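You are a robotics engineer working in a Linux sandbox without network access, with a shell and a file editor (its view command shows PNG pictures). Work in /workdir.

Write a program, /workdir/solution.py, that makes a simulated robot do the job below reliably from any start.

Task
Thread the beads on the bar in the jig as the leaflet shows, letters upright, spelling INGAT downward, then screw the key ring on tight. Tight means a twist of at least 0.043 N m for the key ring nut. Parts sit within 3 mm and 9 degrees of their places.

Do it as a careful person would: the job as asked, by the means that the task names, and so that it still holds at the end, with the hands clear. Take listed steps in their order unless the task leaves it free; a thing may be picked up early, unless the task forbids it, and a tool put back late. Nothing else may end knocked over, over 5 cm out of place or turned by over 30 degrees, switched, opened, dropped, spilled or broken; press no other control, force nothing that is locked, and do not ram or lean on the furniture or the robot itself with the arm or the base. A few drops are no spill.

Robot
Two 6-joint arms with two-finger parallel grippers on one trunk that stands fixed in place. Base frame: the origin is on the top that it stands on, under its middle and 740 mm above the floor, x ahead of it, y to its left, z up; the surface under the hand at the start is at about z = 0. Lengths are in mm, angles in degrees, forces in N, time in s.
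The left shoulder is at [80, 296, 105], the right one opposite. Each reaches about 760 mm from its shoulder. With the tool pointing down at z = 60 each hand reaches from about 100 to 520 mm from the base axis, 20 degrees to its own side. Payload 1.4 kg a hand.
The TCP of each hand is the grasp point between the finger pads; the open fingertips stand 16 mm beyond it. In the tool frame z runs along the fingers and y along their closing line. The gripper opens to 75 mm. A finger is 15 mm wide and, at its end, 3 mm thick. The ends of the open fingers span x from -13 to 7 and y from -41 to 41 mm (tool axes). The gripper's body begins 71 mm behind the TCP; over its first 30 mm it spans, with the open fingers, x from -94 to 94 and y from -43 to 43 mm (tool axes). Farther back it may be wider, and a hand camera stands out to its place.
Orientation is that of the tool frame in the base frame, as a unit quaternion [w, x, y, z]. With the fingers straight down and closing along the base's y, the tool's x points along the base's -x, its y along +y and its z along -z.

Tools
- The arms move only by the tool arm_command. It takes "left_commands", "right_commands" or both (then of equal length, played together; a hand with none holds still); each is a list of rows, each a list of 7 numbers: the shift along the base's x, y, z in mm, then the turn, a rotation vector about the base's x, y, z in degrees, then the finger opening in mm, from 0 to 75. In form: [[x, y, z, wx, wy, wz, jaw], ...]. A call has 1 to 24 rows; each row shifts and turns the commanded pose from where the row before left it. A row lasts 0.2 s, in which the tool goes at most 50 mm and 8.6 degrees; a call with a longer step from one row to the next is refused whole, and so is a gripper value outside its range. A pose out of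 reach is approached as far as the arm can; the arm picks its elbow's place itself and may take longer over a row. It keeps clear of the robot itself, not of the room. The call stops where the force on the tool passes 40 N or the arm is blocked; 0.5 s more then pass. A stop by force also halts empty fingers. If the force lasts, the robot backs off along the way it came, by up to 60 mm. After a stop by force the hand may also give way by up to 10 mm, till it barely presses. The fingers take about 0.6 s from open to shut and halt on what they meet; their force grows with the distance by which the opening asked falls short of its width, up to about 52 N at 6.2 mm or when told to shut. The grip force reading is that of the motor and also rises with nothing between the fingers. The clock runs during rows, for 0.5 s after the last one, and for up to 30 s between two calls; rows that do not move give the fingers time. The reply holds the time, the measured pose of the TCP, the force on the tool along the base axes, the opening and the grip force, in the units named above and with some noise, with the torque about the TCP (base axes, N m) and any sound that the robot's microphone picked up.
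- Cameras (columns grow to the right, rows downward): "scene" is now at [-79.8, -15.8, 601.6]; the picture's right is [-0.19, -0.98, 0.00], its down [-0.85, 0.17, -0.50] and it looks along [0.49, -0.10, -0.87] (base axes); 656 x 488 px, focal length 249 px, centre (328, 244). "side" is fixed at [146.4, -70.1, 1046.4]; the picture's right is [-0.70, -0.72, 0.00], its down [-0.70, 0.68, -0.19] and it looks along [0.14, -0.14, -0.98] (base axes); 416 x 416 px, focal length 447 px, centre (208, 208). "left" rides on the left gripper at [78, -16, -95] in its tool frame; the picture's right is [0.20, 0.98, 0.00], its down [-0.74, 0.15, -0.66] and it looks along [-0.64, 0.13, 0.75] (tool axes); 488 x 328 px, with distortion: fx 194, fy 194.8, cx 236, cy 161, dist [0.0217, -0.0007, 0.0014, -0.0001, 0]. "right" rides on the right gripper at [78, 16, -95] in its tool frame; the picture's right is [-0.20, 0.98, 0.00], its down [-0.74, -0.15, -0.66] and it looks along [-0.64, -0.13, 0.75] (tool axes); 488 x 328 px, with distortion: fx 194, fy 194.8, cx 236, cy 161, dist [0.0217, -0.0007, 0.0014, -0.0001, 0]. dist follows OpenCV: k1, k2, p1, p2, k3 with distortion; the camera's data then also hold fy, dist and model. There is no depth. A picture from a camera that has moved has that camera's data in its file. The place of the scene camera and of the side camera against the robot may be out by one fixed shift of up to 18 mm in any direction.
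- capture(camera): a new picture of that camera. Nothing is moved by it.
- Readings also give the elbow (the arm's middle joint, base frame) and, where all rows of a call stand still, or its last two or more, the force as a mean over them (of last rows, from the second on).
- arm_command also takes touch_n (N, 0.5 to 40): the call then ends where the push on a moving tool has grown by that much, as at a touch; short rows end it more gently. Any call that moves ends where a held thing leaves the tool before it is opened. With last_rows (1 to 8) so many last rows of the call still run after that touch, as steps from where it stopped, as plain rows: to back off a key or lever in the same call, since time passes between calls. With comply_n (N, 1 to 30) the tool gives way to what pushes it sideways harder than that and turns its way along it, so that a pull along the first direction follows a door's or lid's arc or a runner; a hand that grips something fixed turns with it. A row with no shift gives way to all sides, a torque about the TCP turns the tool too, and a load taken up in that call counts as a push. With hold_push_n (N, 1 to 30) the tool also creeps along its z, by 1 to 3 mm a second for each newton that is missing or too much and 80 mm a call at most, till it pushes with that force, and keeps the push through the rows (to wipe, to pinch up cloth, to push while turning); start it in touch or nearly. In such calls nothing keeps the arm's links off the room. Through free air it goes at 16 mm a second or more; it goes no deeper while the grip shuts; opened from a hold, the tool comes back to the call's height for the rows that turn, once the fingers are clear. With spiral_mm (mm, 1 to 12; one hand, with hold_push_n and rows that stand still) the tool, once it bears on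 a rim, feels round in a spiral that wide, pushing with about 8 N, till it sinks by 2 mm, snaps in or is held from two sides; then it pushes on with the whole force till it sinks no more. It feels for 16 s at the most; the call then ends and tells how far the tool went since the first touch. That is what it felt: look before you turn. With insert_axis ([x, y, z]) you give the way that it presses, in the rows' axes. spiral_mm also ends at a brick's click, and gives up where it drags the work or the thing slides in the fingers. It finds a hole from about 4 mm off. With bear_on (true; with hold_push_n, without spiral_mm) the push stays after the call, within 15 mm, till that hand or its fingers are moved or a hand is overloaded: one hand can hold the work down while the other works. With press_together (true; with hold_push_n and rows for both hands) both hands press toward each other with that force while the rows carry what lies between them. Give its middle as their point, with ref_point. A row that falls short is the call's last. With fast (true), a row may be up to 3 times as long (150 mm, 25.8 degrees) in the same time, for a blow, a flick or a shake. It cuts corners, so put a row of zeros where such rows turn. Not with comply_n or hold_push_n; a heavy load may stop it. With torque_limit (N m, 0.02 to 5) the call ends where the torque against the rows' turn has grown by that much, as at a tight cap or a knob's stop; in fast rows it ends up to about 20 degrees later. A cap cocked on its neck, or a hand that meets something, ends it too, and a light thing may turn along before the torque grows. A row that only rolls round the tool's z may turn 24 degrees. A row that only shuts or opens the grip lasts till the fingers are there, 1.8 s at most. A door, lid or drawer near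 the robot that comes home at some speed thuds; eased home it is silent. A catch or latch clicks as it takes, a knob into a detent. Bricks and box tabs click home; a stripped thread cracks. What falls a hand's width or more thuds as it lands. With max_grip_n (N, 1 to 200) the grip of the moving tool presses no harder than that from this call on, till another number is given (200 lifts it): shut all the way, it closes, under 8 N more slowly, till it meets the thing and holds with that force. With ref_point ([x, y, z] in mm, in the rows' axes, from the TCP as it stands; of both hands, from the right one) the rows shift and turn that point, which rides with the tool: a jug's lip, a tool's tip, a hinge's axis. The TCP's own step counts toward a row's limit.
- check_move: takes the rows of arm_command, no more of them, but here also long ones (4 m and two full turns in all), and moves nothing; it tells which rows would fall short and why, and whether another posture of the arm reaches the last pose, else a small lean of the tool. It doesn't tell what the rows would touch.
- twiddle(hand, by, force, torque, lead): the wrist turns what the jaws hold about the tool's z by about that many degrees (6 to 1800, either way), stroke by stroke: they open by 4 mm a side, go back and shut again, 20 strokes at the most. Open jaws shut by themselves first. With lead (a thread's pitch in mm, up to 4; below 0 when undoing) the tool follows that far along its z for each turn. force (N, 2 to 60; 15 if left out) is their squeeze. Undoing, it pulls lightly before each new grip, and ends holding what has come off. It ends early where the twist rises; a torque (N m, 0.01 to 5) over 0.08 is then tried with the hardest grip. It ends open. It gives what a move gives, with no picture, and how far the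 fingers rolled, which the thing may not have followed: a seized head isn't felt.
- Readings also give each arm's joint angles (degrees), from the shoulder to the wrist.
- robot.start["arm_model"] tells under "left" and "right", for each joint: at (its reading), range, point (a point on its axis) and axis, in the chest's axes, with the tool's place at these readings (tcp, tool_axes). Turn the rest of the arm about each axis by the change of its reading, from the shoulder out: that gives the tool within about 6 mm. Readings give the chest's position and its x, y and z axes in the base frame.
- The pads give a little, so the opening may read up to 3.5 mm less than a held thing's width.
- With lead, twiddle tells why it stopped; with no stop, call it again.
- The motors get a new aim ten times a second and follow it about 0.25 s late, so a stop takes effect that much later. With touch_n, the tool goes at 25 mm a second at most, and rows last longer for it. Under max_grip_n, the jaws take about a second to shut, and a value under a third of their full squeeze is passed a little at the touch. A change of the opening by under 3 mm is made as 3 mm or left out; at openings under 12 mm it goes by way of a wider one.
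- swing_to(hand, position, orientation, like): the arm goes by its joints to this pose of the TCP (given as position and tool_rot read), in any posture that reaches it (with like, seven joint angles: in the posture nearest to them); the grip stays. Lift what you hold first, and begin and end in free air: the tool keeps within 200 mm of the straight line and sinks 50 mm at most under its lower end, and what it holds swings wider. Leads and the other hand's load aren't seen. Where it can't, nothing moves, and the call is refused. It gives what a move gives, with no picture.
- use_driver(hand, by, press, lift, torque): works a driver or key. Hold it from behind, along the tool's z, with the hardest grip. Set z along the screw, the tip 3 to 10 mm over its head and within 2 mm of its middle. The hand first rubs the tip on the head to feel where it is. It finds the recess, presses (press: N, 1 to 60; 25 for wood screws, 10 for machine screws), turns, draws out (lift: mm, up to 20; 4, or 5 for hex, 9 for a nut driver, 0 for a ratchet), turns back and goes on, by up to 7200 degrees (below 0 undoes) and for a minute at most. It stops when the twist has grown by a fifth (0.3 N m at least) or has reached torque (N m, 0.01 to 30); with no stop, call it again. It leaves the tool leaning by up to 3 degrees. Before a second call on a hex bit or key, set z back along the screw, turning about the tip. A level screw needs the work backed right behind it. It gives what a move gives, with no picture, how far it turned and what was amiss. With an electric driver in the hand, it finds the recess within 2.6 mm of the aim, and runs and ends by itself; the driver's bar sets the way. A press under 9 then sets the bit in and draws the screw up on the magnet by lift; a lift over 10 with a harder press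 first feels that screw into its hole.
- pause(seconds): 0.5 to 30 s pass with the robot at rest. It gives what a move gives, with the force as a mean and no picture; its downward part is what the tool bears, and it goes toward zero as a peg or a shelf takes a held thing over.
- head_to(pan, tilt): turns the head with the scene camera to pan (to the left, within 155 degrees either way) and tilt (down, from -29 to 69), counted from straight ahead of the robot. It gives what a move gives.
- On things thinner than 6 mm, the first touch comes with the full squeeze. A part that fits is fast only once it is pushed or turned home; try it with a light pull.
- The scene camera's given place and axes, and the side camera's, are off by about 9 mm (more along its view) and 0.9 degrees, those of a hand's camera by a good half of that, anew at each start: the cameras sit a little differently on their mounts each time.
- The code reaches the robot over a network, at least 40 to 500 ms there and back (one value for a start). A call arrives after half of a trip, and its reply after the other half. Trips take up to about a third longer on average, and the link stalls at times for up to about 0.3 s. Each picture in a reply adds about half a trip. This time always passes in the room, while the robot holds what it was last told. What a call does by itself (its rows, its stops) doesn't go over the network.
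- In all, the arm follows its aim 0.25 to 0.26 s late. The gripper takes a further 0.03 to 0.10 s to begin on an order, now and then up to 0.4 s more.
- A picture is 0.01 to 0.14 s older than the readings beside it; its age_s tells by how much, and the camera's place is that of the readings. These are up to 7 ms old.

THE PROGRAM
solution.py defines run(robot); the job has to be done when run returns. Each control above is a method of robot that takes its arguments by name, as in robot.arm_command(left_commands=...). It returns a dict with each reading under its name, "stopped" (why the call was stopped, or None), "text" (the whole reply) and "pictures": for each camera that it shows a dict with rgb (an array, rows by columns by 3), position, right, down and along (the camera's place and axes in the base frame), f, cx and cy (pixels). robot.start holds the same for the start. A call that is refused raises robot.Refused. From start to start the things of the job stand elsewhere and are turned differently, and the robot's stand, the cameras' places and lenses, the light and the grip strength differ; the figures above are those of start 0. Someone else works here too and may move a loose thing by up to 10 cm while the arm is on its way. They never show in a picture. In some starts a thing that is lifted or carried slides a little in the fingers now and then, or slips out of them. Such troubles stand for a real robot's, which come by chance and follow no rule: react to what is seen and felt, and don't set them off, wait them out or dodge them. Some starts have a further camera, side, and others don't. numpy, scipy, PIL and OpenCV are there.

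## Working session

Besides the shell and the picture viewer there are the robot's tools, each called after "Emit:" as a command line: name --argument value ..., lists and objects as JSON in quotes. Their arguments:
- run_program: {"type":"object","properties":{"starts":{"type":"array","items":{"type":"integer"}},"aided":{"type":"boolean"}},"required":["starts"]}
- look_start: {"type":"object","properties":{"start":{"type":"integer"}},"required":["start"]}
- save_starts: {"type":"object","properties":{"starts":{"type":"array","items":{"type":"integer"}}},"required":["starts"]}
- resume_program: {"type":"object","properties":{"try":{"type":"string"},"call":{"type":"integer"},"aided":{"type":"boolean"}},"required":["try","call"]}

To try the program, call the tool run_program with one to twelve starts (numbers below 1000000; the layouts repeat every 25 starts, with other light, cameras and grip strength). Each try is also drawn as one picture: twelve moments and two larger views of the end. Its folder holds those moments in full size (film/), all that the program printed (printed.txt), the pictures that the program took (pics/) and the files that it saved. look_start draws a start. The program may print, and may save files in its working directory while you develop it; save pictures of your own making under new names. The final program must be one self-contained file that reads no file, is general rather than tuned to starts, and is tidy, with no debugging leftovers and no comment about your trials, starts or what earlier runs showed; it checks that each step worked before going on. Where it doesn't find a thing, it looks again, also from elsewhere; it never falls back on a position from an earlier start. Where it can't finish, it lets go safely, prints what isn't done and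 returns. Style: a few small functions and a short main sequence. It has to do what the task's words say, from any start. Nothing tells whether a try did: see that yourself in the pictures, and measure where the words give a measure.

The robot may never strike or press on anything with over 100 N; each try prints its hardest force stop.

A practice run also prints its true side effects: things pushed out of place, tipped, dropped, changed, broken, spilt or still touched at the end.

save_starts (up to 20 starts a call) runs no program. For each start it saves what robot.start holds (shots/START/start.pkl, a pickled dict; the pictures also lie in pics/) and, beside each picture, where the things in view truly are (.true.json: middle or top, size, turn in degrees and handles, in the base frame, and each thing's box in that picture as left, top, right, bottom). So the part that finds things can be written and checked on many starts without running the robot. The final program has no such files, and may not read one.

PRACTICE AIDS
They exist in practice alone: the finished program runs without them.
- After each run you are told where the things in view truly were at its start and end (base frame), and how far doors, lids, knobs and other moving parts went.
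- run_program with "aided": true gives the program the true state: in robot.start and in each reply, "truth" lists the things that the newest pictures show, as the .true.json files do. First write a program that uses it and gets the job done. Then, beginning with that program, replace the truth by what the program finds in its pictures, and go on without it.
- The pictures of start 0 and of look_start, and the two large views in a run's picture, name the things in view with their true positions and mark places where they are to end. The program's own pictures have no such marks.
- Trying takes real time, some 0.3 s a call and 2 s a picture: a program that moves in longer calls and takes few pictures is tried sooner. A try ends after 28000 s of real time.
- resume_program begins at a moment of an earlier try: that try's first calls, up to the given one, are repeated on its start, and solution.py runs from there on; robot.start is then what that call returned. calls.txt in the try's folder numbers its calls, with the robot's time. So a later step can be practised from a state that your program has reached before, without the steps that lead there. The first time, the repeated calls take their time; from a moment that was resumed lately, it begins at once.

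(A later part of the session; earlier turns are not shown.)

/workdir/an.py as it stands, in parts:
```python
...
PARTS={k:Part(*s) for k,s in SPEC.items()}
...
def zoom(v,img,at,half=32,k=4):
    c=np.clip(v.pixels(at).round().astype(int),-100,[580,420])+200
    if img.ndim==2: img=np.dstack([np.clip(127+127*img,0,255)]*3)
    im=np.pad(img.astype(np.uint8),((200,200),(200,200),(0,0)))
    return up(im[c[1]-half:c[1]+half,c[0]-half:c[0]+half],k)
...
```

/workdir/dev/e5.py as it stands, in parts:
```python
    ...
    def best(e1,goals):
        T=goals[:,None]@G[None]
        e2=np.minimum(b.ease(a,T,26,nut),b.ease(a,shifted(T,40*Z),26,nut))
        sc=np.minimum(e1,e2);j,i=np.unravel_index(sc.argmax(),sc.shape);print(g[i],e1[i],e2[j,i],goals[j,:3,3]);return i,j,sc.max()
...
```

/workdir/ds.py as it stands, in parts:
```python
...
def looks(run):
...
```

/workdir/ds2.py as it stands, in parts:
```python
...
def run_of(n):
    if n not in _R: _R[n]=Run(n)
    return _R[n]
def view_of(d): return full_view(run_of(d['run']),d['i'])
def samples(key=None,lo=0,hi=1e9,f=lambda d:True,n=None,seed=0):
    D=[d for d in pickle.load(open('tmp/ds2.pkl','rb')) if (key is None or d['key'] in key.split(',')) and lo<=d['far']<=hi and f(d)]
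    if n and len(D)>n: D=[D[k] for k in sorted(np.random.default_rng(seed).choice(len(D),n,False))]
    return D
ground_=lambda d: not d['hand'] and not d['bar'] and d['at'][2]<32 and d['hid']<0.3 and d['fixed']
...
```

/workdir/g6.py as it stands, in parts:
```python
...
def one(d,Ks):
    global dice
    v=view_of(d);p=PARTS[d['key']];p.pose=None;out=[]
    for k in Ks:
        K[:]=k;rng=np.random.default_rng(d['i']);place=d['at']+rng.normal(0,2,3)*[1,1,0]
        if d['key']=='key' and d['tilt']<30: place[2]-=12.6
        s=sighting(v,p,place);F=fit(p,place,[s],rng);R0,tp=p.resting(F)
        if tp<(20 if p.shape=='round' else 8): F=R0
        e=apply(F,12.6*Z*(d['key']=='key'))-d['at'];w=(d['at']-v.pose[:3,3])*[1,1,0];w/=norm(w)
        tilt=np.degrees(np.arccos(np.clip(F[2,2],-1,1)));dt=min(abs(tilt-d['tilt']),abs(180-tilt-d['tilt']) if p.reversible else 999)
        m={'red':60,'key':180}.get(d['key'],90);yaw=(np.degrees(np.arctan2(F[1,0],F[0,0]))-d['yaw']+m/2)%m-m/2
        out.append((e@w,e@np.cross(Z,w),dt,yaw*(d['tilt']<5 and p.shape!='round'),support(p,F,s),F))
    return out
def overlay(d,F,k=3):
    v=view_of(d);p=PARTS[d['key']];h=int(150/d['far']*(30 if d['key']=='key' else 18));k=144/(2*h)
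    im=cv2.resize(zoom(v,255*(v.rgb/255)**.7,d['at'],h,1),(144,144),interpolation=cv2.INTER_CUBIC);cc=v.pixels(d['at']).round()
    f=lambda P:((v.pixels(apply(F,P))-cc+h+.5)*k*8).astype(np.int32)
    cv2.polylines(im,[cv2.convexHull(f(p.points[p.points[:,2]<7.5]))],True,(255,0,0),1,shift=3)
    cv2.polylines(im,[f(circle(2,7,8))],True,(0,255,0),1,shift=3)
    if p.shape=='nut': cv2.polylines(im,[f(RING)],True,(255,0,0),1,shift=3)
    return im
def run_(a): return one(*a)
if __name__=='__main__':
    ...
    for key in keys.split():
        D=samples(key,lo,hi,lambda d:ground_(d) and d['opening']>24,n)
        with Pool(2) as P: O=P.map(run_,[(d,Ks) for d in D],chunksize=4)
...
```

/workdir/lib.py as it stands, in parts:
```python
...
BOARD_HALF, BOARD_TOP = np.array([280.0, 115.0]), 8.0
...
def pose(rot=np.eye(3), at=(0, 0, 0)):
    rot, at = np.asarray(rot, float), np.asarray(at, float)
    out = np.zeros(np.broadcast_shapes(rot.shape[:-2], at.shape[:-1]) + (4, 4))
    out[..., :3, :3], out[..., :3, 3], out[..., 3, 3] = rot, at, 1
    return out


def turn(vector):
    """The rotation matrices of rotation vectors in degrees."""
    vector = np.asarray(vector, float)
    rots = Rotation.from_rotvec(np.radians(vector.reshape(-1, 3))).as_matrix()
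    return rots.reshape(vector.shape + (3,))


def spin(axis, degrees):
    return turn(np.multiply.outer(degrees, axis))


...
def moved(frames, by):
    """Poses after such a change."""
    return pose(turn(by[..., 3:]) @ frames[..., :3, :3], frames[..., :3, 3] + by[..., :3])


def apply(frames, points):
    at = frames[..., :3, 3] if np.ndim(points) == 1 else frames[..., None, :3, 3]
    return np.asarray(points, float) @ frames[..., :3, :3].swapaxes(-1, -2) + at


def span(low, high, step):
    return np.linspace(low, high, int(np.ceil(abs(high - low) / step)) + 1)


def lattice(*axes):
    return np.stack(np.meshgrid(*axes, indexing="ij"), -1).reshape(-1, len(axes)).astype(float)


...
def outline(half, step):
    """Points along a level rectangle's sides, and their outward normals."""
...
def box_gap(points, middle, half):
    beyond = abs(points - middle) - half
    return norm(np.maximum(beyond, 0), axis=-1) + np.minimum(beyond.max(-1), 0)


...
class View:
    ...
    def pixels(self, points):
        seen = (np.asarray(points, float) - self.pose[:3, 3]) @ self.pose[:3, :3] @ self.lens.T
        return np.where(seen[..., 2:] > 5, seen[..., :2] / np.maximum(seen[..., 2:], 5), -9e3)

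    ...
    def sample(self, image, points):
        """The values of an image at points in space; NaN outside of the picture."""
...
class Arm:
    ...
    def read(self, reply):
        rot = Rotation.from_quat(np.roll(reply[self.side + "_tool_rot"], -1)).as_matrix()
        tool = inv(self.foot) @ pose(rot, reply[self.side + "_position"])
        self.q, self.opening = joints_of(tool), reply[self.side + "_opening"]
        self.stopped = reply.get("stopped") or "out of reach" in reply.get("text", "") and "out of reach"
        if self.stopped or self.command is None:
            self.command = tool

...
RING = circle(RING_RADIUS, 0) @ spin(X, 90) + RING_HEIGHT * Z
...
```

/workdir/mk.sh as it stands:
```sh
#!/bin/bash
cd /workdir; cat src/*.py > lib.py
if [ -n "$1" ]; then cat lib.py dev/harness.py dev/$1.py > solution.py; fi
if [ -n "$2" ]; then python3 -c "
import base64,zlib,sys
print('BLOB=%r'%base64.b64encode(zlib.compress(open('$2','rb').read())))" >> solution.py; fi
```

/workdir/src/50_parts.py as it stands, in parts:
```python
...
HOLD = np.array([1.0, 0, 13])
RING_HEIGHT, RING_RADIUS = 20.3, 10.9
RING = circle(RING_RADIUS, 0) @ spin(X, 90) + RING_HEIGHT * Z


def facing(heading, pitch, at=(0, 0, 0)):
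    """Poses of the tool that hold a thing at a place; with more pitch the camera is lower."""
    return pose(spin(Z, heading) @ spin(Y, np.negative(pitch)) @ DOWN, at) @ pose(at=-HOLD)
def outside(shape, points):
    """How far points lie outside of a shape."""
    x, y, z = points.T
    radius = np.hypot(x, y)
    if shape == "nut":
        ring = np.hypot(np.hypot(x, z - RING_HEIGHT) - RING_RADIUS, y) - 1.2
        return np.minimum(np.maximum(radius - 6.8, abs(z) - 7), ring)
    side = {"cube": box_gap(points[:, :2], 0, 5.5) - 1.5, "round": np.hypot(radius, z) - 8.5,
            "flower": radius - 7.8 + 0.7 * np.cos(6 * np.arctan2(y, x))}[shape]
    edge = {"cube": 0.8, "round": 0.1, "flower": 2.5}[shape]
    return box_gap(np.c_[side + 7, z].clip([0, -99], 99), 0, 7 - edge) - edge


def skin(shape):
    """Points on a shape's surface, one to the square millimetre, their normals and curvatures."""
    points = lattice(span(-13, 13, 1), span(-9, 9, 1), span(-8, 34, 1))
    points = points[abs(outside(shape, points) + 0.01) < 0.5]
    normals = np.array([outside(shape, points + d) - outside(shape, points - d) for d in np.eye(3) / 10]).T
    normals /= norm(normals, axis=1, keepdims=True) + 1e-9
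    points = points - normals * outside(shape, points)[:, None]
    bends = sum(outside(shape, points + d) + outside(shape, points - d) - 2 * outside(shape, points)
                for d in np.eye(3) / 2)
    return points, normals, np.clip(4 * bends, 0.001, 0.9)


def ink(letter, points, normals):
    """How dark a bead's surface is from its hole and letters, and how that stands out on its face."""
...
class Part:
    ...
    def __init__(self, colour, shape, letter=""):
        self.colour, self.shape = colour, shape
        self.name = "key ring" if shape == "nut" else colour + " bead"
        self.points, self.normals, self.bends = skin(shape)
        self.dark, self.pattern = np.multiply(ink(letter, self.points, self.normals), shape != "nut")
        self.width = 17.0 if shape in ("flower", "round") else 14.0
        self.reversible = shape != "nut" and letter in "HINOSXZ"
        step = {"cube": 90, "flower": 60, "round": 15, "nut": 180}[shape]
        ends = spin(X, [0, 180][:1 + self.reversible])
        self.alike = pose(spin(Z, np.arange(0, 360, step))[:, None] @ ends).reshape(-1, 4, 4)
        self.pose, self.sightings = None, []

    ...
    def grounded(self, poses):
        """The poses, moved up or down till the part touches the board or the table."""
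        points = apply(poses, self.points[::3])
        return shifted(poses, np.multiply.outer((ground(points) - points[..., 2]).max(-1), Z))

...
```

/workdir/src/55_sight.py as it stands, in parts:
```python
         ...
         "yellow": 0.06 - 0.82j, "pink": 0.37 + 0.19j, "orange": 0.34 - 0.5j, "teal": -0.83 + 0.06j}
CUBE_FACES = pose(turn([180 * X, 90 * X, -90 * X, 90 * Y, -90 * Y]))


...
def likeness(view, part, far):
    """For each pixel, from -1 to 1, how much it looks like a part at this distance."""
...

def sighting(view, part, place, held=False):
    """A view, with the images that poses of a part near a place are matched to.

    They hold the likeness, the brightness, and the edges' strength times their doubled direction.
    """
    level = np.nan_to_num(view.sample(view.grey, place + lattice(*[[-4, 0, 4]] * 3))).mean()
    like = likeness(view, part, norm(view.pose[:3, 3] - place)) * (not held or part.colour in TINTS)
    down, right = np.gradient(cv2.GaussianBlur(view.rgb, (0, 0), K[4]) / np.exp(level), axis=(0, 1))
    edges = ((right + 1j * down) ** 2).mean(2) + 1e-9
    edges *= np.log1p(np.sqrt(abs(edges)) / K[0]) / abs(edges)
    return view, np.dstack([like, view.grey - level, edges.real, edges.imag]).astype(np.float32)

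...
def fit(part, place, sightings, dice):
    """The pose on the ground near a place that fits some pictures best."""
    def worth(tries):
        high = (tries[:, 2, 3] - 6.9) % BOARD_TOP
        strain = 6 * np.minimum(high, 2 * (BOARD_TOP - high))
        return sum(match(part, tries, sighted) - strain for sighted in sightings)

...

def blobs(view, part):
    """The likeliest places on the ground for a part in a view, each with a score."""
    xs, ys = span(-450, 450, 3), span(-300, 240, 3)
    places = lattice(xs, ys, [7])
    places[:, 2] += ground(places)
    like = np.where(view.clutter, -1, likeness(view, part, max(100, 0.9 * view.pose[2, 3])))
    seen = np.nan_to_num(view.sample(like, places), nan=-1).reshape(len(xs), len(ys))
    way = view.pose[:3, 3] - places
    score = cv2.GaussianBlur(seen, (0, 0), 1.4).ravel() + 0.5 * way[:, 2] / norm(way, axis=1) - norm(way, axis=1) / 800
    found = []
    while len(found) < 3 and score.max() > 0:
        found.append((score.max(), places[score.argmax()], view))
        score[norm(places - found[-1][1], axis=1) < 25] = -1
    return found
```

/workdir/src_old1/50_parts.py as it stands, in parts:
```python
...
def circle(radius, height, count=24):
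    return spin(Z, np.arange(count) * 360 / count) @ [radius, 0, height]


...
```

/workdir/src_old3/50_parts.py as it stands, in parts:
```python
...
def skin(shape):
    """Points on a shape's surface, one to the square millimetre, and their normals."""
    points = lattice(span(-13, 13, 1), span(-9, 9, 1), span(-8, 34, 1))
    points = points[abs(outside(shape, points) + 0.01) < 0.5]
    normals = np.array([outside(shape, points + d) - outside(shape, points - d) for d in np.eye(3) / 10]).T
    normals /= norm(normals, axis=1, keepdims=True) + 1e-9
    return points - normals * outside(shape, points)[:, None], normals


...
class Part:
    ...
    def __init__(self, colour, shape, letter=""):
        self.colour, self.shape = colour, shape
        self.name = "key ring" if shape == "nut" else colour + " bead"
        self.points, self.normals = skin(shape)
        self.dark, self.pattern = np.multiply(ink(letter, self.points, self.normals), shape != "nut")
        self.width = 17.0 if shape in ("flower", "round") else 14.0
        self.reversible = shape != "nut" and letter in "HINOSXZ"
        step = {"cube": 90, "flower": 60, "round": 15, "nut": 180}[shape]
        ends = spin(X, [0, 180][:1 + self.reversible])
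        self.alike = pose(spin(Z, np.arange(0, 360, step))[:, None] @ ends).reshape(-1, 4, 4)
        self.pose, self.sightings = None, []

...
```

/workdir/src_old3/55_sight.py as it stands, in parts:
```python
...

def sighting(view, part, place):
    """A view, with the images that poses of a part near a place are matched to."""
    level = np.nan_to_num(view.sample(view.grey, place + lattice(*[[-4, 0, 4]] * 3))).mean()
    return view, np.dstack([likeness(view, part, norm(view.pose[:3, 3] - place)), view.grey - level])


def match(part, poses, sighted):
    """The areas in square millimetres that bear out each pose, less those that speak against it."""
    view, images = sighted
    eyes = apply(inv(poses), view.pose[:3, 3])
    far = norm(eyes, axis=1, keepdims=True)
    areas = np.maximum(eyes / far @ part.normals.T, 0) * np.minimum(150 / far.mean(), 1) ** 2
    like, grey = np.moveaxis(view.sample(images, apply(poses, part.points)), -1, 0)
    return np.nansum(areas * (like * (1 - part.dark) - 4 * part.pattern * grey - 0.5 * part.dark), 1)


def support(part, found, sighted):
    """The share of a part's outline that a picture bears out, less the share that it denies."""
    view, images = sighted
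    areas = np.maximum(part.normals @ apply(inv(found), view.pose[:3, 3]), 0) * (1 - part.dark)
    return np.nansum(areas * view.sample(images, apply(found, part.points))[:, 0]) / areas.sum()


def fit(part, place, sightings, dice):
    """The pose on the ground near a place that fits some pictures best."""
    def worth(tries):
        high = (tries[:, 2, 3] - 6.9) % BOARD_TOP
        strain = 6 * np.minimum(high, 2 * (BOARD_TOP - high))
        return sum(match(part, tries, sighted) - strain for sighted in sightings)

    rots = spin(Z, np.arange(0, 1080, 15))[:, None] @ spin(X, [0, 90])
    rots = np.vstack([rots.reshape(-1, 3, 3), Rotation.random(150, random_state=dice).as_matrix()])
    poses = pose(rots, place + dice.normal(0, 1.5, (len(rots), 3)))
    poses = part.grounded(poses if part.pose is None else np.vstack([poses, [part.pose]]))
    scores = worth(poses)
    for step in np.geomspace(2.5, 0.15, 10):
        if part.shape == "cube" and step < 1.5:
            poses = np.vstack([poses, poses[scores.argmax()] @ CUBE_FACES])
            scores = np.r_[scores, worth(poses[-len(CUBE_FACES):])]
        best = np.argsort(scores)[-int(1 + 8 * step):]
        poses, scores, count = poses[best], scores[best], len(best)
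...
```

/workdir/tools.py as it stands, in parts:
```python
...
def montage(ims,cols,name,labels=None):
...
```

```bash
cd /workdir && python3 - <<'EOF'
s=open('src/55_sight.py').read()
a=s.index('def sighting(');b=s.index('def blobs(')
s=s[:a]+'''def sighting(view, part, place):
    """A view, with the images that poses of a part near a place are matched to.

    They hold the likeness, the brightness, and the edges' strength with their direction doubled.
    """
    level = np.nan_to_num(view.sample(view.grey, place + lattice(*[[-4, 0, 4]] * 3))).mean()
    like = likeness(view, part, norm(view.pose[:3, 3] - place))
    down, right = np.gradient(view.rgb / np.exp(level), axis=(0, 1))
    edges = ((right + 1j * down) ** 2).mean(2) + 1e-9
    edges *= np.log1p(np.sqrt(abs(edges)) / K[0]) / abs(edges) * ~view.hidden
    return view, np.dstack([like, view.grey - level, edges.real, edges.imag]).astype(np.float32)

K=[0.2,5,0.5,0.5,0.5]
def shown(part, poses, view):
    """How many square millimetres each point of a part shows."""
    eyes = apply(inv(poses), view.pose[:3, 3])
    eyes /= norm(eyes, axis=1, keepdims=True)
    slant, ups = eyes @ part.normals.T, poses[:, 2, :3]
    areas = np.maximum(slant, 0)
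    if part.shape == "nut":
        mirrored = 2 * slant * (ups @ part.normals.T) - (eyes * ups).sum(1, keepdims=True)
        beside = (part.points ** 2).sum(1) - (eyes @ part.points.T) ** 2 > 70
        ring = beside * np.minimum(0.5 + 2 * abs(eyes[:, 1:2]), 1)
        areas *= np.where(part.body, np.clip(1 + 1.5 * mirrored, 0.2, 1), ring)
    return areas


def outline_match(part, poses, sighted):
    """The millimetres of the outline of a part's body that lie along edges in a picture."""
    view, images = sighted
    points = apply(poses, part.points[part.body])
    farthest = (view.pixels(points) @ circle(1, 0, 28)[:, :2].T).argmax(1)
    corners = np.take_along_axis(points, farthest[..., None], 1)
    sides = np.roll(corners, -1, 1) - corners
    edges = sum(view.sample(images, corners + share * sides)[..., 2:] for share in (0.2, 0.5, 0.8)) @ [1, 1j]
    ways = (view.pixels(corners + sides) - view.pixels(corners)) @ [1, 1j] + 1e-9
    return -np.nansum((edges / 3 * abs(ways) ** 3 / ways ** 2).real, 1) / (abs(ways).sum(1) + 1) * 55


def match(part, poses, sighted, rough=False):
    """The areas in square millimetres that bear out each pose, less those that speak against it."""
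    view, images = sighted
    some = slice(None, None, 3 if rough else 1)
    like, grey = np.moveaxis(view.sample(images, apply(poses, part.points[some]))[..., :2], -1, 0)
    dark, pattern = part.dark[some], part.pattern[some]
    score = np.nansum(shown(part, poses, view)[:, some] * (like * (1 - dark) - 4 * pattern * grey - 0.5 * dark), 1)
    score = 3 * score if rough else score + K[1] * outline_match(part, poses, sighted)
    return score * min(150 / norm(poses[0, :3, 3] - view.pose[:3, 3]), 1) ** 2


def support(part, found, sighted):
    """The share of a part's shape that a picture bears out, less the share that it denies."""
    view, images = sighted
    areas = shown(part, found[None], view)[0] * (1 - part.dark)
    return np.nansum(areas * view.sample(images, apply(found, part.points))[:, 0]) / areas.sum()


def fit(part, place, sightings, dice):
    """The pose on the ground near a place that fits some pictures best."""
    def worth(tries, rough=False):
        high = (tries[:, 2, 3] - 6.9) % BOARD_TOP
        strain = K[2] * np.minimum(high, 2 * (BOARD_TOP - high))
        return sum(match(part, tries, sighted, rough) - strain for sighted in sightings)

    rots = spin(Z, span(0, 350, 10))[:, None] @ part.lies[:, None, None]
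    tries = part.grounded(pose(rots, place + lattice(*[span(-4, 4, 2)] * 2, [0]))).reshape(len(rots), -1, 4, 4)
    poses = np.array([some[worth(some, True).argmax()] for some in tries])
    if part.pose is not None:
        poses = np.vstack([poses, [part.pose]])
    scores = worth(poses)
    for step in np.geomspace(1.5, 0.15, 9):
        steps = dice.normal(0, step, (30, len(poses), 6)) * [1, 1, 0, 5, 5, 6]
        tries = part.grounded(moved(poses, steps * (dice.random(steps.shape) < [0.7, 0.7, 0, 0.2, 0.2, 0.6])))
        gains = np.vstack([scores, worth(tries.reshape(-1, 4, 4)).reshape(30, -1)])
        poses, scores = np.vstack([[poses], tries])[gains.argmax(0), range(len(poses))], gains.max(0)
    return poses[scores.argmax()]


'''+s[b:]
s=s.replace('CUBE_FACES = pose(turn([180 * X, 90 * X, -90 * X, 90 * Y, -90 * Y]))\n','')
open('src/55_sight.py','w').write(s)
s=open('src/50_parts.py').read()
s=s.replace('''    """Points on a shape's surface, one to the square millimetre, their normals and curvatures."""''','''    """Points on a shape's surface, one to the square millimetre, and their normals."""''')
s=s.replace('''    points = points - normals * outside(shape, points)[:, None]
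    bends = sum(outside(shape, points + d) + outside(shape, points - d) - 2 * outside(shape, points)
                for d in np.eye(3) / 2)
    return points, normals, np.clip(4 * bends, 0.001, 0.9)
''','''    return points - normals * outside(shape, points)[:, None], normals
''')
s=s.replace('''        self.points, self.normals, self.bends = skin(shape)
''','''        self.points, self.normals = skin(shape)
        self.body = self.points[:, 2] < 7.5
        tilts, rolls = np.transpose(LIES[shape])
        self.lies = spin(X, tilts) @ spin(Z, rolls)
''')
s=s.replace('''+ RING_HEIGHT * Z
''','''+ RING_HEIGHT * Z
# The ways in which each shape can lie: the tilt of its hole and its roll about that.
LIES = {"cube": [(0, 0), (90, 0), (180, 0)], "flower": [(0, 0), (90, 0)], "round": [(0, 0), (80, 0)],
        "nut": [(0, 0), (90, -25), (90, 0), (90, 25)]}
''',1)
open('src/50_parts.py','w').write(s)
s=open('g6.py').read()
s=s.replace("if d['key']=='key' and d['tilt']<30: place[2]-=12.6","""if d['key']=='key':
            bl=sorted([b for b in blobs(v,p) if norm((b[1]-d['at'])[:2])<30],key=lambda b:-b[0]);place=bl[0][1] if bl and d['tilt']>30 else place""")
s=s.replace("lambda d:ground_(d) and d['opening']>24","good")
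s=s.replace("def run_(a)","""def good(d):
    if not(ground_(d) and d['opening']>24): return False
    cam=run_of(d['run']).looks[d['i']][3];loc=apply(inv(cam),d['at'])
    return loc[2]/norm(loc)>0.78 and (cam[2,3]-d['at'][2])/norm(loc)>0.42
def run_(a)""")
open('g6.py','w').write(s)
EOF
./mk.sh; export OMP_NUM_THREADS=1 OPENBLAS_NUM_THREADS=1; time python3 g6.py "white key" 0 220 70 "[[0.2,0,6,0.5,0.5],[0.2,3,6,0.5,0.5]]"
```

```text
white [0.2, 0, 6, 0.5, 0.5] up 59 far 0.19±0.53 side 0.47±0.37 >1.5:7 tilt>12:1 yaw±0.0 supp [0.2, 0.77, 0.96]
white [0.2, 0, 6, 0.5, 0.5] ly 11 far 0.84±0.44 side 0.46±0.40 >1.5:0 tilt>12:0 yaw±0.0 supp [0.32, 0.34, 0.53]
white [0.2, 3, 6, 0.5, 0.5] up 59 far 0.26±0.49 side 0.44±0.37 >1.5:4 tilt>12:0 yaw±0.0 supp [0.18, 0.69, 0.96]
white [0.2, 3, 6, 0.5, 0.5] ly 11 far 0.79±0.75 side 0.24±0.31 >1.5:1 tilt>12:0 yaw±0.0 supp [0.31, 0.34, 0.53]
key [0.2, 0, 6, 0.5, 0.5] up 15 far -1.73±1.97 side 0.27±0.71 >1.5:13 tilt>12:4 yaw±23.8 supp [-0.08, -0.03, 0.22]
key [0.2, 0, 6, 0.5, 0.5] ly 55 far 0.34±0.53 side -0.02±1.16 >1.5:8 tilt>12:0 yaw±0.0 supp [0.23, 0.49, 0.68]
key [0.2, 3, 6, 0.5, 0.5] up 15 far -0.92±1.14 side 0.40±0.45 >1.5:8 tilt>12:2 yaw±5.5 supp [-0.1, -0.03, 0.21]
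key [0.2, 3, 6, 0.5, 0.5] ly 55 far 0.25±0.54 side -0.07±0.82 >1.5:4 tilt>12:0 yaw±0.0 supp [0.23, 0.46, 0.65]
real	1m24.389s
user	2m17.416s
sys	0m14.161s
```

View /workdir/tmp/m.png

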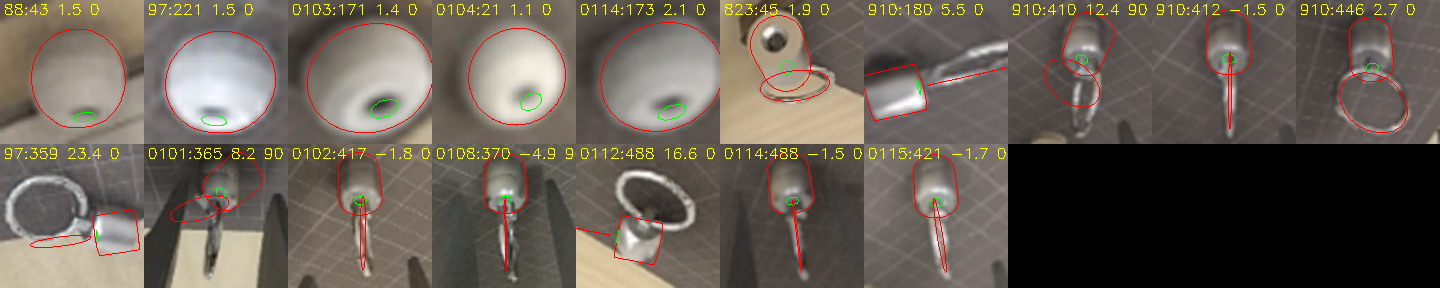

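```bash
cd /workdir && cat > g7.py <<'EOF'
from g6 import *
D=[d for d in samples('key',0,200,good) if d['tilt']<10][-12:]
p=PARTS['key'];a=[];lab=[]
for d in D:
    v=view_of(d);F=pose(spin(Z,d['yaw']),[*d['at'][:2],15]);c=apply(F,4*Z);h=int(22*150/d['far']);k=240/(2*h);cc=v.pixels(c).round()
    f=lambda P:((v.pixels(apply(F,P))-cc+h+.5)*k*8).astype(np.int32)
    for x in (255*(v.rgb/v.rgb[int(cc[1])-h:int(cc[1])+h,int(cc[0])-h:int(cc[0])+h].max()).clip(0,1)**.8,likeness(v,p,d['far'])):
        im=cv2.resize(zoom(v,x,c,h,1),(240,240),interpolation=cv2.INTER_CUBIC)
        cv2.polylines(im,[cv2.convexHull(f(p.points[p.body]))],True,(255,0,0),1,shift=3);cv2.polylines(im,[f(RING)],True,(255,0,0),1,shift=3)
        a.append(im);lab.append(f"{d['run'][9:]}:{d['i']} {d['far']:.0f}")
montage(a,6,'m',lab)
EOF
python3 g7.py
```

```text
(no output)
```

View /workdir/tmp/m.png

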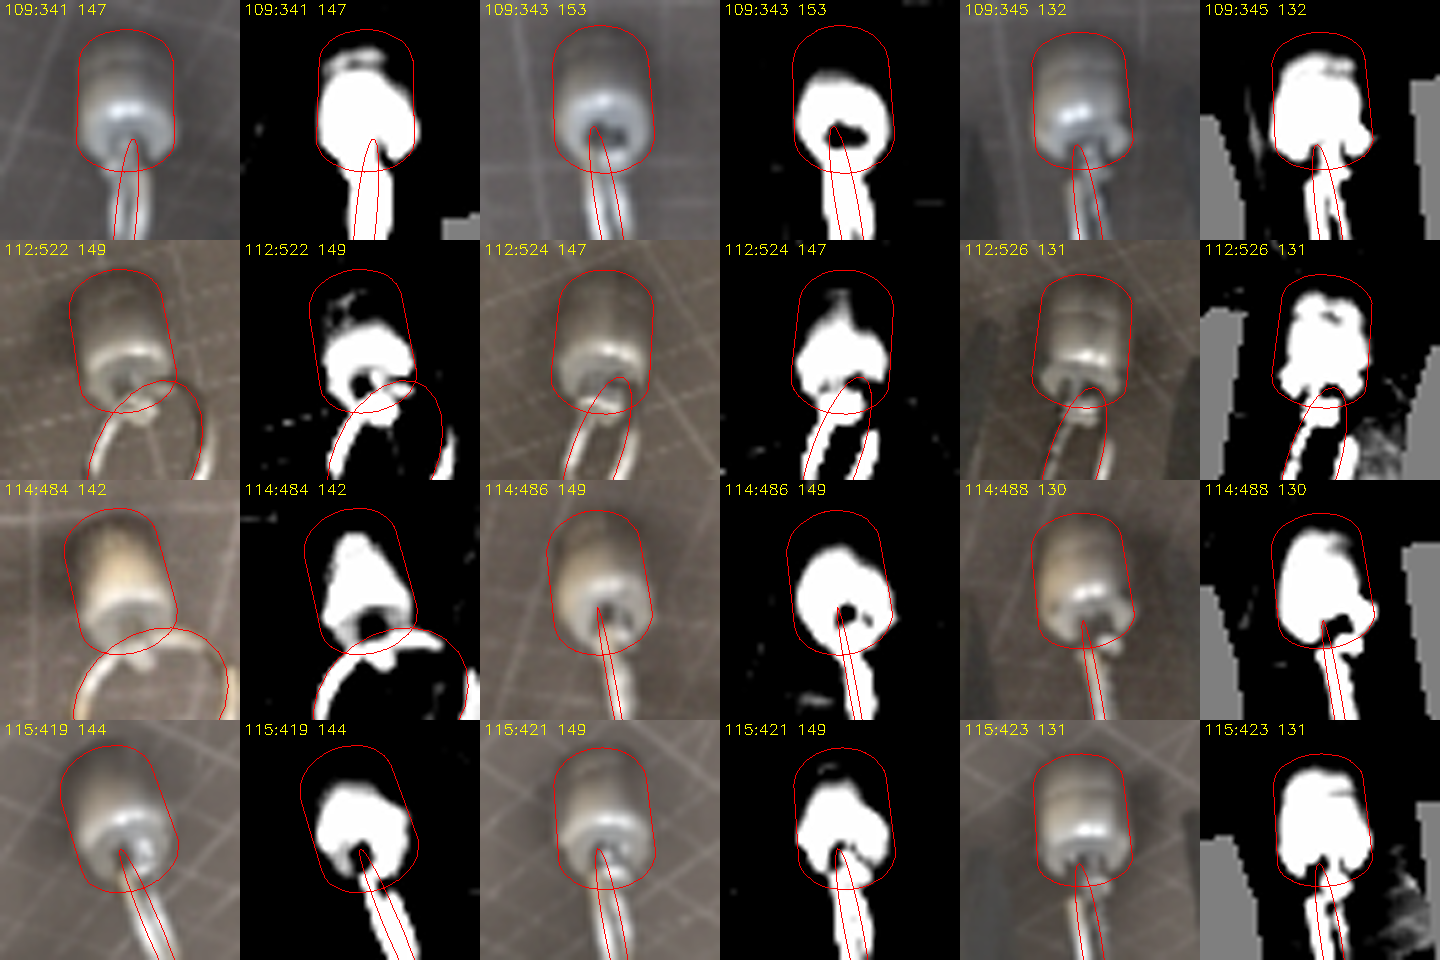

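```bash
cd /workdir && sed -i 's/np.clip(1 + 1.5 \* mirrored, 0.2, 1)/np.clip(K[3] + 1.5 * mirrored, K[4], 1)/' src/55_sight.py && ./mk.sh && sed -i 's/D=samples(key,lo,hi,good,n)/D=samples(key,lo,hi,lambda d:good(d) and eval(os.environ.get("F","1")),n)/' g6.py && export OMP_NUM_THREADS=1 OPENBLAS_NUM_THREADS=1; time F="d['tilt']<10" python3 g6.py "key" 0 220 40 "[[0.2,3,6,1,0.0],[0.2,8,6,1,0.2],[0.2,8,6,1,0.0],[0.2,8,6,0.7,0.0],[0.2,15,6,1,0.0],[0.05,5,6,1,0.0]]"
```

```text
key [0.2, 3, 6, 1, 0.0] up 33 far -0.81±1.36 side 0.16±0.76 >1.5:23 tilt>12:11 yaw±14.4 supp [-0.08, 0.05, 0.3]
key [0.2, 8, 6, 1, 0.2] up 33 far -0.94±1.09 side 0.36±0.66 >1.5:17 tilt>12:5 yaw±6.9 supp [-0.25, -0.11, 0.2]
key [0.2, 8, 6, 1, 0.0] up 33 far -1.25±0.72 side 0.37±0.53 >1.5:20 tilt>12:8 yaw±8.8 supp [-0.09, -0.0, 0.31]
key [0.2, 8, 6, 0.7, 0.0] up 33 far -1.25±0.94 side 0.38±0.52 >1.5:19 tilt>12:7 yaw±8.0 supp [-0.09, -0.0, 0.32]
key [0.2, 15, 6, 1, 0.0] up 33 far -0.94±1.08 side 0.33±0.68 >1.5:19 tilt>12:9 yaw±13.5 supp [-0.29, -0.02, 0.19]
key [0.05, 5, 6, 1, 0.0] up 33 far -1.01±0.92 side 0.26±0.63 >1.5:16 tilt>12:6 yaw±12.2 supp [-0.1, -0.02, 0.25]
real	0m58.730s
user	1m34.646s
sys	0m11.844s
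```

View /workdir/tmp/m.png

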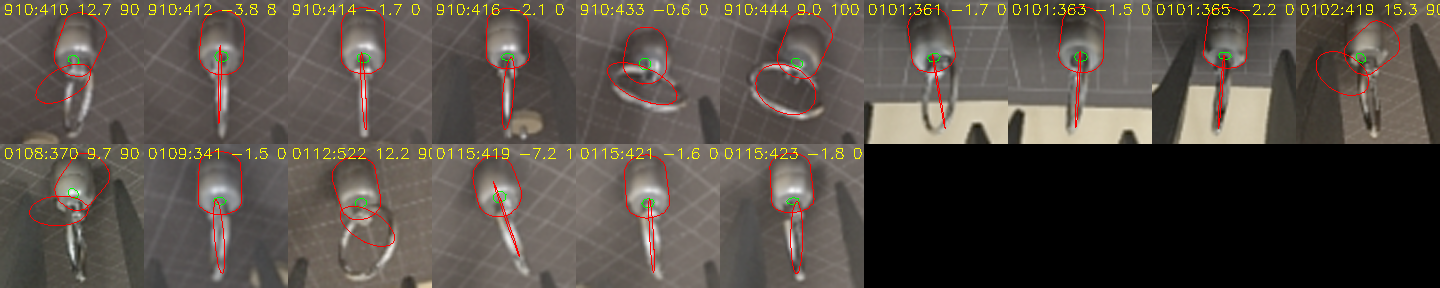

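```bash
cd /workdir && python3 - <<'EOF'
s=open('src/55_sight.py').read()
a=s.index('def fit(');b=s.index('def blobs(')
s=s[:a]+'''def fit(part, place, sightings, dice):
    """The pose on the ground near a place that fits some pictures best."""
    def worth(tries, rough=False):
        return sum(match(part, tries, sighted, rough) for sighted in sightings)

    rots = spin(Z, span(0, 352.5, 7.5))[:, None] @ part.lies[:, None, None]
    tries = part.grounded(pose(rots, place + lattice(*[span(-4.5, 4.5, 1.5)] * 2, [0])))
    poses = np.array([some[worth(some, True).argmax()] for some in tries.reshape(len(rots), -1, 4, 4)])
    scores = worth(poses)
    for step in np.geomspace(1.2, 0.15, 7):
        steps = dice.normal(0, step, (30, len(poses), 6)) * (dice.random((30, len(poses), 6)) < 0.7)
        tries = part.grounded(moved(poses, steps * [1, 1, 0, 0, 0, 6]))
        gains = np.vstack([scores, worth(tries.reshape(-1, 4, 4)).reshape(30, -1)])
        poses, scores = np.vstack([[poses], tries])[gains.argmax(0), range(len(poses))], gains.max(0)
    return poses[scores.argmax()]


'''+s[b:]
open('src/55_sight.py','w').write(s)
s=open('src/50_parts.py').read()
s=s.replace('"flower": [(0, 0), (90, 0)]','"flower": [(0, 0), (90, 30)]').replace('(90, -25), (90, 0), (90, 25)]','(90, -28), (90, -14), (90, 0), (90, 14), (90, 28)]')
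s=s.replace('np.multiply(ink(letter, self.points, self.normals), shape != "nut")','ink(letter, self.points, self.normals)')
open('src/50_parts.py','w').write(s)
EOF
./mk.sh;export OMP_NUM_THREADS=1 OPENBLAS_NUM_THREADS=1; time F="d['tilt']<10" python3 g6.py "key" 0 220 40 "[[0.2,3,6,1,0.2],[0.2,8,6,1,0.1],[0.2,5,6,1,0.2]]"
```

```text
key [0.2, 3, 6, 1, 0.2] up 33 far -0.16±1.78 side 0.31±0.80 >1.5:17 tilt>12:9 yaw±8.1 supp [-0.2, -0.12, 0.22]
key [0.2, 8, 6, 1, 0.1] up 33 far -0.46±1.45 side 0.40±0.83 >1.5:17 tilt>12:9 yaw±14.6 supp [-0.27, -0.09, 0.25]
key [0.2, 5, 6, 1, 0.2] up 33 far -0.65±1.19 side 0.15±0.92 >1.5:16 tilt>12:9 yaw±14.3 supp [-0.2, -0.12, 0.22]
real	1m15.535s
user	1m55.680s
sys	0m21.205s
```

View /workdir/tmp/m.png

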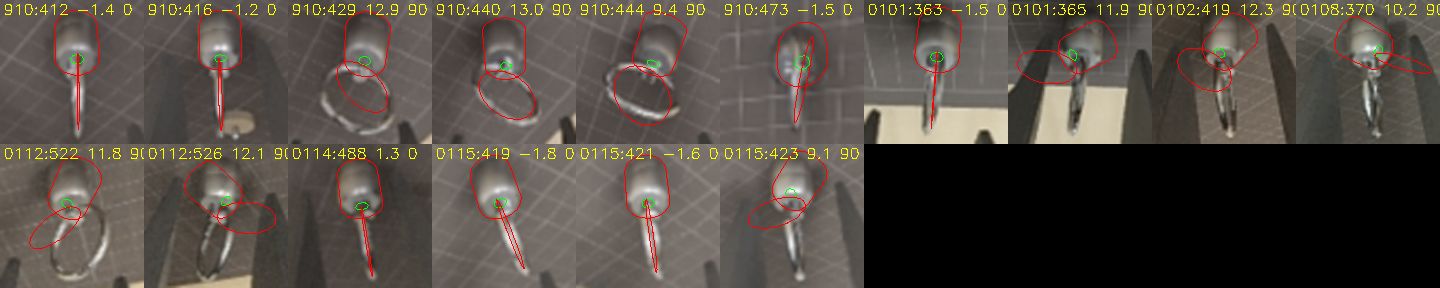

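```bash
cd /workdir && python3 - <<'EOF'
s=open('src/55_sight.py').read()
a=s.index('K=[0.2');b=s.index('def fit(')
s=s[:a]+'''K=[0.2,5,0.5,0.5,0.5]
def along_edges(loops, sighted):
    """How strongly closed lines in space run along edges in a picture, on average."""
    view, images = sighted
    sides = np.roll(loops, -1, -2) - loops
    edges = view.sample(images, loops + np.multiply.outer([1, 3, 5], sides) / 6)[..., 2:].mean(0) @ [1, 1j]
    ways = (view.pixels(loops + sides) - view.pixels(loops)) @ [1, 1j] + 1e-9
    return -np.nansum((edges * abs(ways) ** 3 / ways ** 2).real, -1) / abs(ways).sum(-1)


def evidence(part, poses, sighted):
    """How well a picture bears out each pose by colour, by hole and letters, and by outline."""
    view, images = sighted
    points = apply(poses, part.points)
    like, grey = np.moveaxis(view.sample(images, points)[..., :2], -1, 0)
    eyes = apply(inv(poses), view.pose[:3, 3])
    eyes /= norm(eyes, axis=1, keepdims=True)
    slant, ups = eyes @ part.normals.T, poses[:, 2, :3]
    areas = np.maximum(slant, 0) / part.width ** 2
    farthest = (view.pixels(points) @ circle(1, 0, 28)[:, :2].T).argmax(1)
    lines = along_edges(np.take_along_axis(points, farthest[..., None], 1), sighted)
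    if part.shape == "nut":
        mirrored = 2 * slant * (ups @ part.normals.T) - (eyes * ups).sum(1, keepdims=True)
        areas *= np.clip(K[3] + 1.5 * mirrored, K[4], 1)
        aside = np.cross(np.cross(Y, RING - RING_HEIGHT * Z), eyes[:, None])
        aside *= 1.2 / norm(aside, axis=-1, keepdims=True)
        for wire in (RING + aside, RING - aside):
            lines += K[2] * along_edges(apply(poses, wire), sighted)
    return np.array([np.nansum(areas * like * (1 - part.dark), 1),
                     -np.nansum(areas * (4 * part.pattern * grey + 0.5 * part.dark), 1), K[1] * lines])


def match(part, poses, sighted):
    return evidence(part, poses, sighted).sum(0) * min(150 / norm(poses[0, :3, 3] - sighted[0].pose[:3, 3]), 1) ** 2


def support(part, found, sighted):
    return evidence(part, found[None], sighted).sum()


'''+s[b:]
s=s.replace('''    def worth(tries, rough=False):
        return sum(match(part, tries, sighted, rough) for sighted in sightings)''','''    def worth(tries):
        return sum(match(part, tries, sighted) for sighted in sightings)''').replace('worth(some, True)','worth(some)').replace("span(0, 352.5, 7.5)","np.arange(0, part.period, 10)").replace("span(-4.5, 4.5, 1.5)","span(-4, 4, 2)")
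open('src/55_sight.py','w').write(s)
s=open('src/50_parts.py').read()
s=s.replace('''    if shape == "nut":
        ring = np.hypot(np.hypot(x, z - RING_HEIGHT) - RING_RADIUS, y) - 1.2
        return np.minimum(np.maximum(radius - 6.8, abs(z) - 7), ring)
''','').replace('''"flower": radius - 7.8 + 0.7 * np.cos(6 * np.arctan2(y, x))}[shape]''','''"flower": radius - 7.8 + 0.7 * np.cos(6 * np.arctan2(y, x)), "nut": radius - 6.8}[shape]''').replace('"flower": 2.5}','"flower": 2.5, "nut": 0.3}')
s=s.replace("lattice(span(-13, 13, 1), span(-9, 9, 1), span(-8, 34, 1))","lattice(*[span(-9, 9, 1)] * 3)").replace("        self.body = self.points[:, 2] < 7.5\n","        self.period = 360\n").replace("RING_HEIGHT, RING_RADIUS = 20.3, 10.9","RING_HEIGHT, RING_RADIUS = 20.3, 11.0")
s=s.replace("points = apply(poses, self.points[::3])","points = apply(poses, np.vstack([self.points[::3], RING[:24 * (self.shape == 'nut')]]))")
open('src/50_parts.py','w').write(s)
s=open('g6.py').read()
s=s.replace("p.points[p.points[:,2]<7.5]","p.points")
open('g6.py','w').write(s)
EOF
./mk.sh;export OMP_NUM_THREADS=1 OPENBLAS_NUM_THREADS=1; time F="d['tilt']<10" python3 g6.py "key" 0 220 40 "[[0.2,1.5,0.5,1,0.2],[0.2,1.5,1,1,0.1],[0.2,3,0.5,1,0.2]]"
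```

```text
key [0.2, 1.5, 0.5, 1, 0.2] up 33 far -0.19±1.45 side 0.26±0.62 >1.5:10 tilt>12:1 yaw±1.6 supp [0.68, 0.89, 1.26]
key [0.2, 1.5, 1, 1, 0.1] up 33 far 0.74±1.63 side 0.33±0.53 >1.5:12 tilt>12:0 yaw±1.1 supp [1.25, 1.63, 2.08]
key [0.2, 3, 0.5, 1, 0.2] up 33 far 0.19±1.89 side 0.21±0.54 >1.5:13 tilt>12:1 yaw±2.4 supp [1.44, 1.84, 2.33]
real	1m24.438s
user	2m7.873s
sys	0m28.042s
```

View /workdir/tmp/m.png

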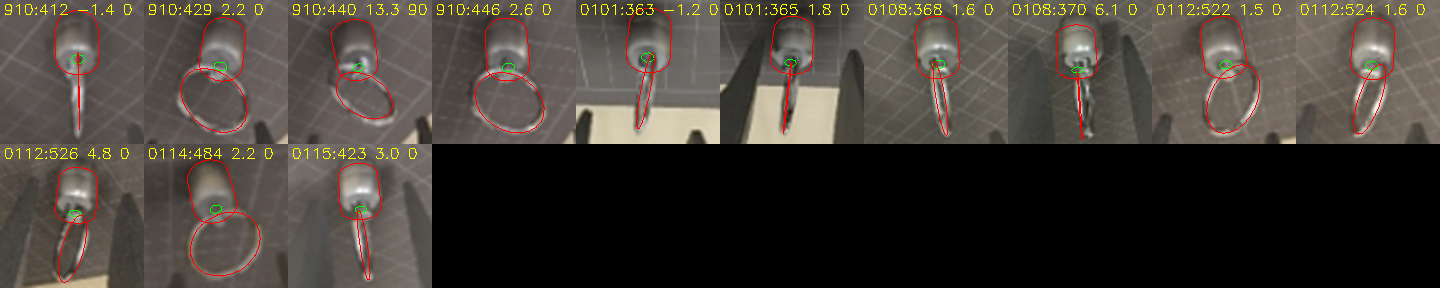

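```bash
cd /workdir && cat > g8.py <<'EOF'
from g6 import *
import an
D=[d for d in samples('key',0,220,good) if d['tilt']<10]
p=PARTS['key'];S=[]
for d in D:
    v=view_of(d);F=pose(spin(Z,d['yaw']),[*d['at'][:2],15]);S.append((F,sighting(v,p,F[:3,3])))
def ring(H,R,w,dx=0,dy=0):
    RG=circle(R,0)@spin(X,90)+[dx,dy,H];o=[]
    for F,s in S:
        e=apply(inv(F),s[0].pose[:3,3]);a=np.cross(np.cross(Y,RG-[dx,dy,H]),e);a*=w/norm(a,axis=1,keepdims=True)
        o.append(sum(along_edges(apply(F[None],RG+sg*a),s)[0] for sg in(1,-1))/2)
    return np.mean(o)
np.set_printoptions(precision=2)
for H in (19,20,21,22,23,24): print(H,np.array([ring(H,R,1.2) for R in (10,10.5,11,11.5,12,12.5)]))
print([round(ring(21.5,11,w),2) for w in (0.6,0.9,1.2,1.5,1.8)])
for z in (5,6,7,8,9): print(z,np.array([np.mean([along_edges(apply(F[None],circle(r,z)),s)[0] for F,s in S]) for r in (5,5.5,6,6.5,7,7.5,8)]))
EOF
python3 g8.py
```

```text
19 [0.31 0.3  0.3  0.29 0.3  0.3 ]
20 [0.33 0.32 0.32 0.33 0.34 0.33]
21 [0.35 0.37 0.38 0.37 0.34 0.31]
22 [0.37 0.39 0.39 0.36 0.32 0.27]
23 [0.37 0.35 0.34 0.32 0.29 0.27]
24 [0.34 0.3  0.28 0.27 0.27 0.26]
[np.float64(0.39), np.float64(0.4), np.float64(0.4), np.float64(0.35), np.float64(0.27)]
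5 [0.11 0.2  0.27 0.29 0.27 0.21 0.14]
6 [0.11 0.12 0.21 0.28 0.28 0.22 0.14]
7 [0.22 0.22 0.17 0.14 0.13 0.13 0.11]
8 [0.13 0.14 0.14 0.11 0.07 0.05 0.06]
9 [0.03 0.03 0.03 0.04 0.05 0.06 0.04]
```

```bash
cd /workdir && python3 - <<'EOF'
s=open('src/50_parts.py').read()
s=s.replace("RING_HEIGHT, RING_RADIUS = 20.3, 11.0","RING_HEIGHT, RING_RADIUS = 21.5, 10.7")
s=s.replace("    return box_gap(np.c_[side + 7, z].clip([0, -99], 99), 0, 7 - edge) - edge","    end = np.maximum(z + 1.5 * (shape == \"nut\"), -z)\n    return box_gap(np.c_[np.maximum(side + 7, 0), end], 0, 7 - edge) - edge")
open('src/50_parts.py','w').write(s)
EOF
sed -i 's/aside \*= 1.2/aside *= 1.0/' src/55_sight.py; ./mk.sh;export OMP_NUM_THREADS=1 OPENBLAS_NUM_THREADS=1; time F="d['tilt']<10" python3 g6.py "key" 0 220 40 "[[0.2,1.5,0.5,1,0.2],[0.2,3,0.5,1,0.2],[0.2,1.5,1,1,0.1]]"; F="d['tilt']>10" python3 g6.py "key" 0 220 50 "[[0.2,1.5,0.5,1,0.2],[0.2,1.5,1,1,0.1]]"
```

```text
key [0.2, 1.5, 0.5, 1, 0.2] up 33 far 0.61±1.21 side 0.40±0.40 >1.5:12 tilt>12:0 yaw±1.1 supp [0.92, 1.05, 1.3]
key [0.2, 3, 0.5, 1, 0.2] up 33 far 0.61±1.26 side 0.35±0.46 >1.5:9 tilt>12:0 yaw±1.2 supp [1.88, 2.14, 2.54]
key [0.2, 1.5, 1, 1, 0.1] up 33 far 0.55±1.36 side 0.44±0.39 >1.5:11 tilt>12:0 yaw±1.7 supp [1.63, 1.77, 2.22]
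key [0.2, 1.5, 0.5, 1, 0.2] ly 50 far 0.42±0.59 side 0.07±0.56 >1.5:13 tilt>12:1 yaw±0.0 supp [0.82, 1.51, 2.23]
key [0.2, 1.5, 1, 1, 0.1] ly 50 far 0.33±0.59 side 0.09±0.46 >1.5:9 tilt>12:1 yaw±0.0 supp [1.14, 2.28, 3.24]
real	1m24.503s
user	2m6.187s
sys	0m26.715s
```

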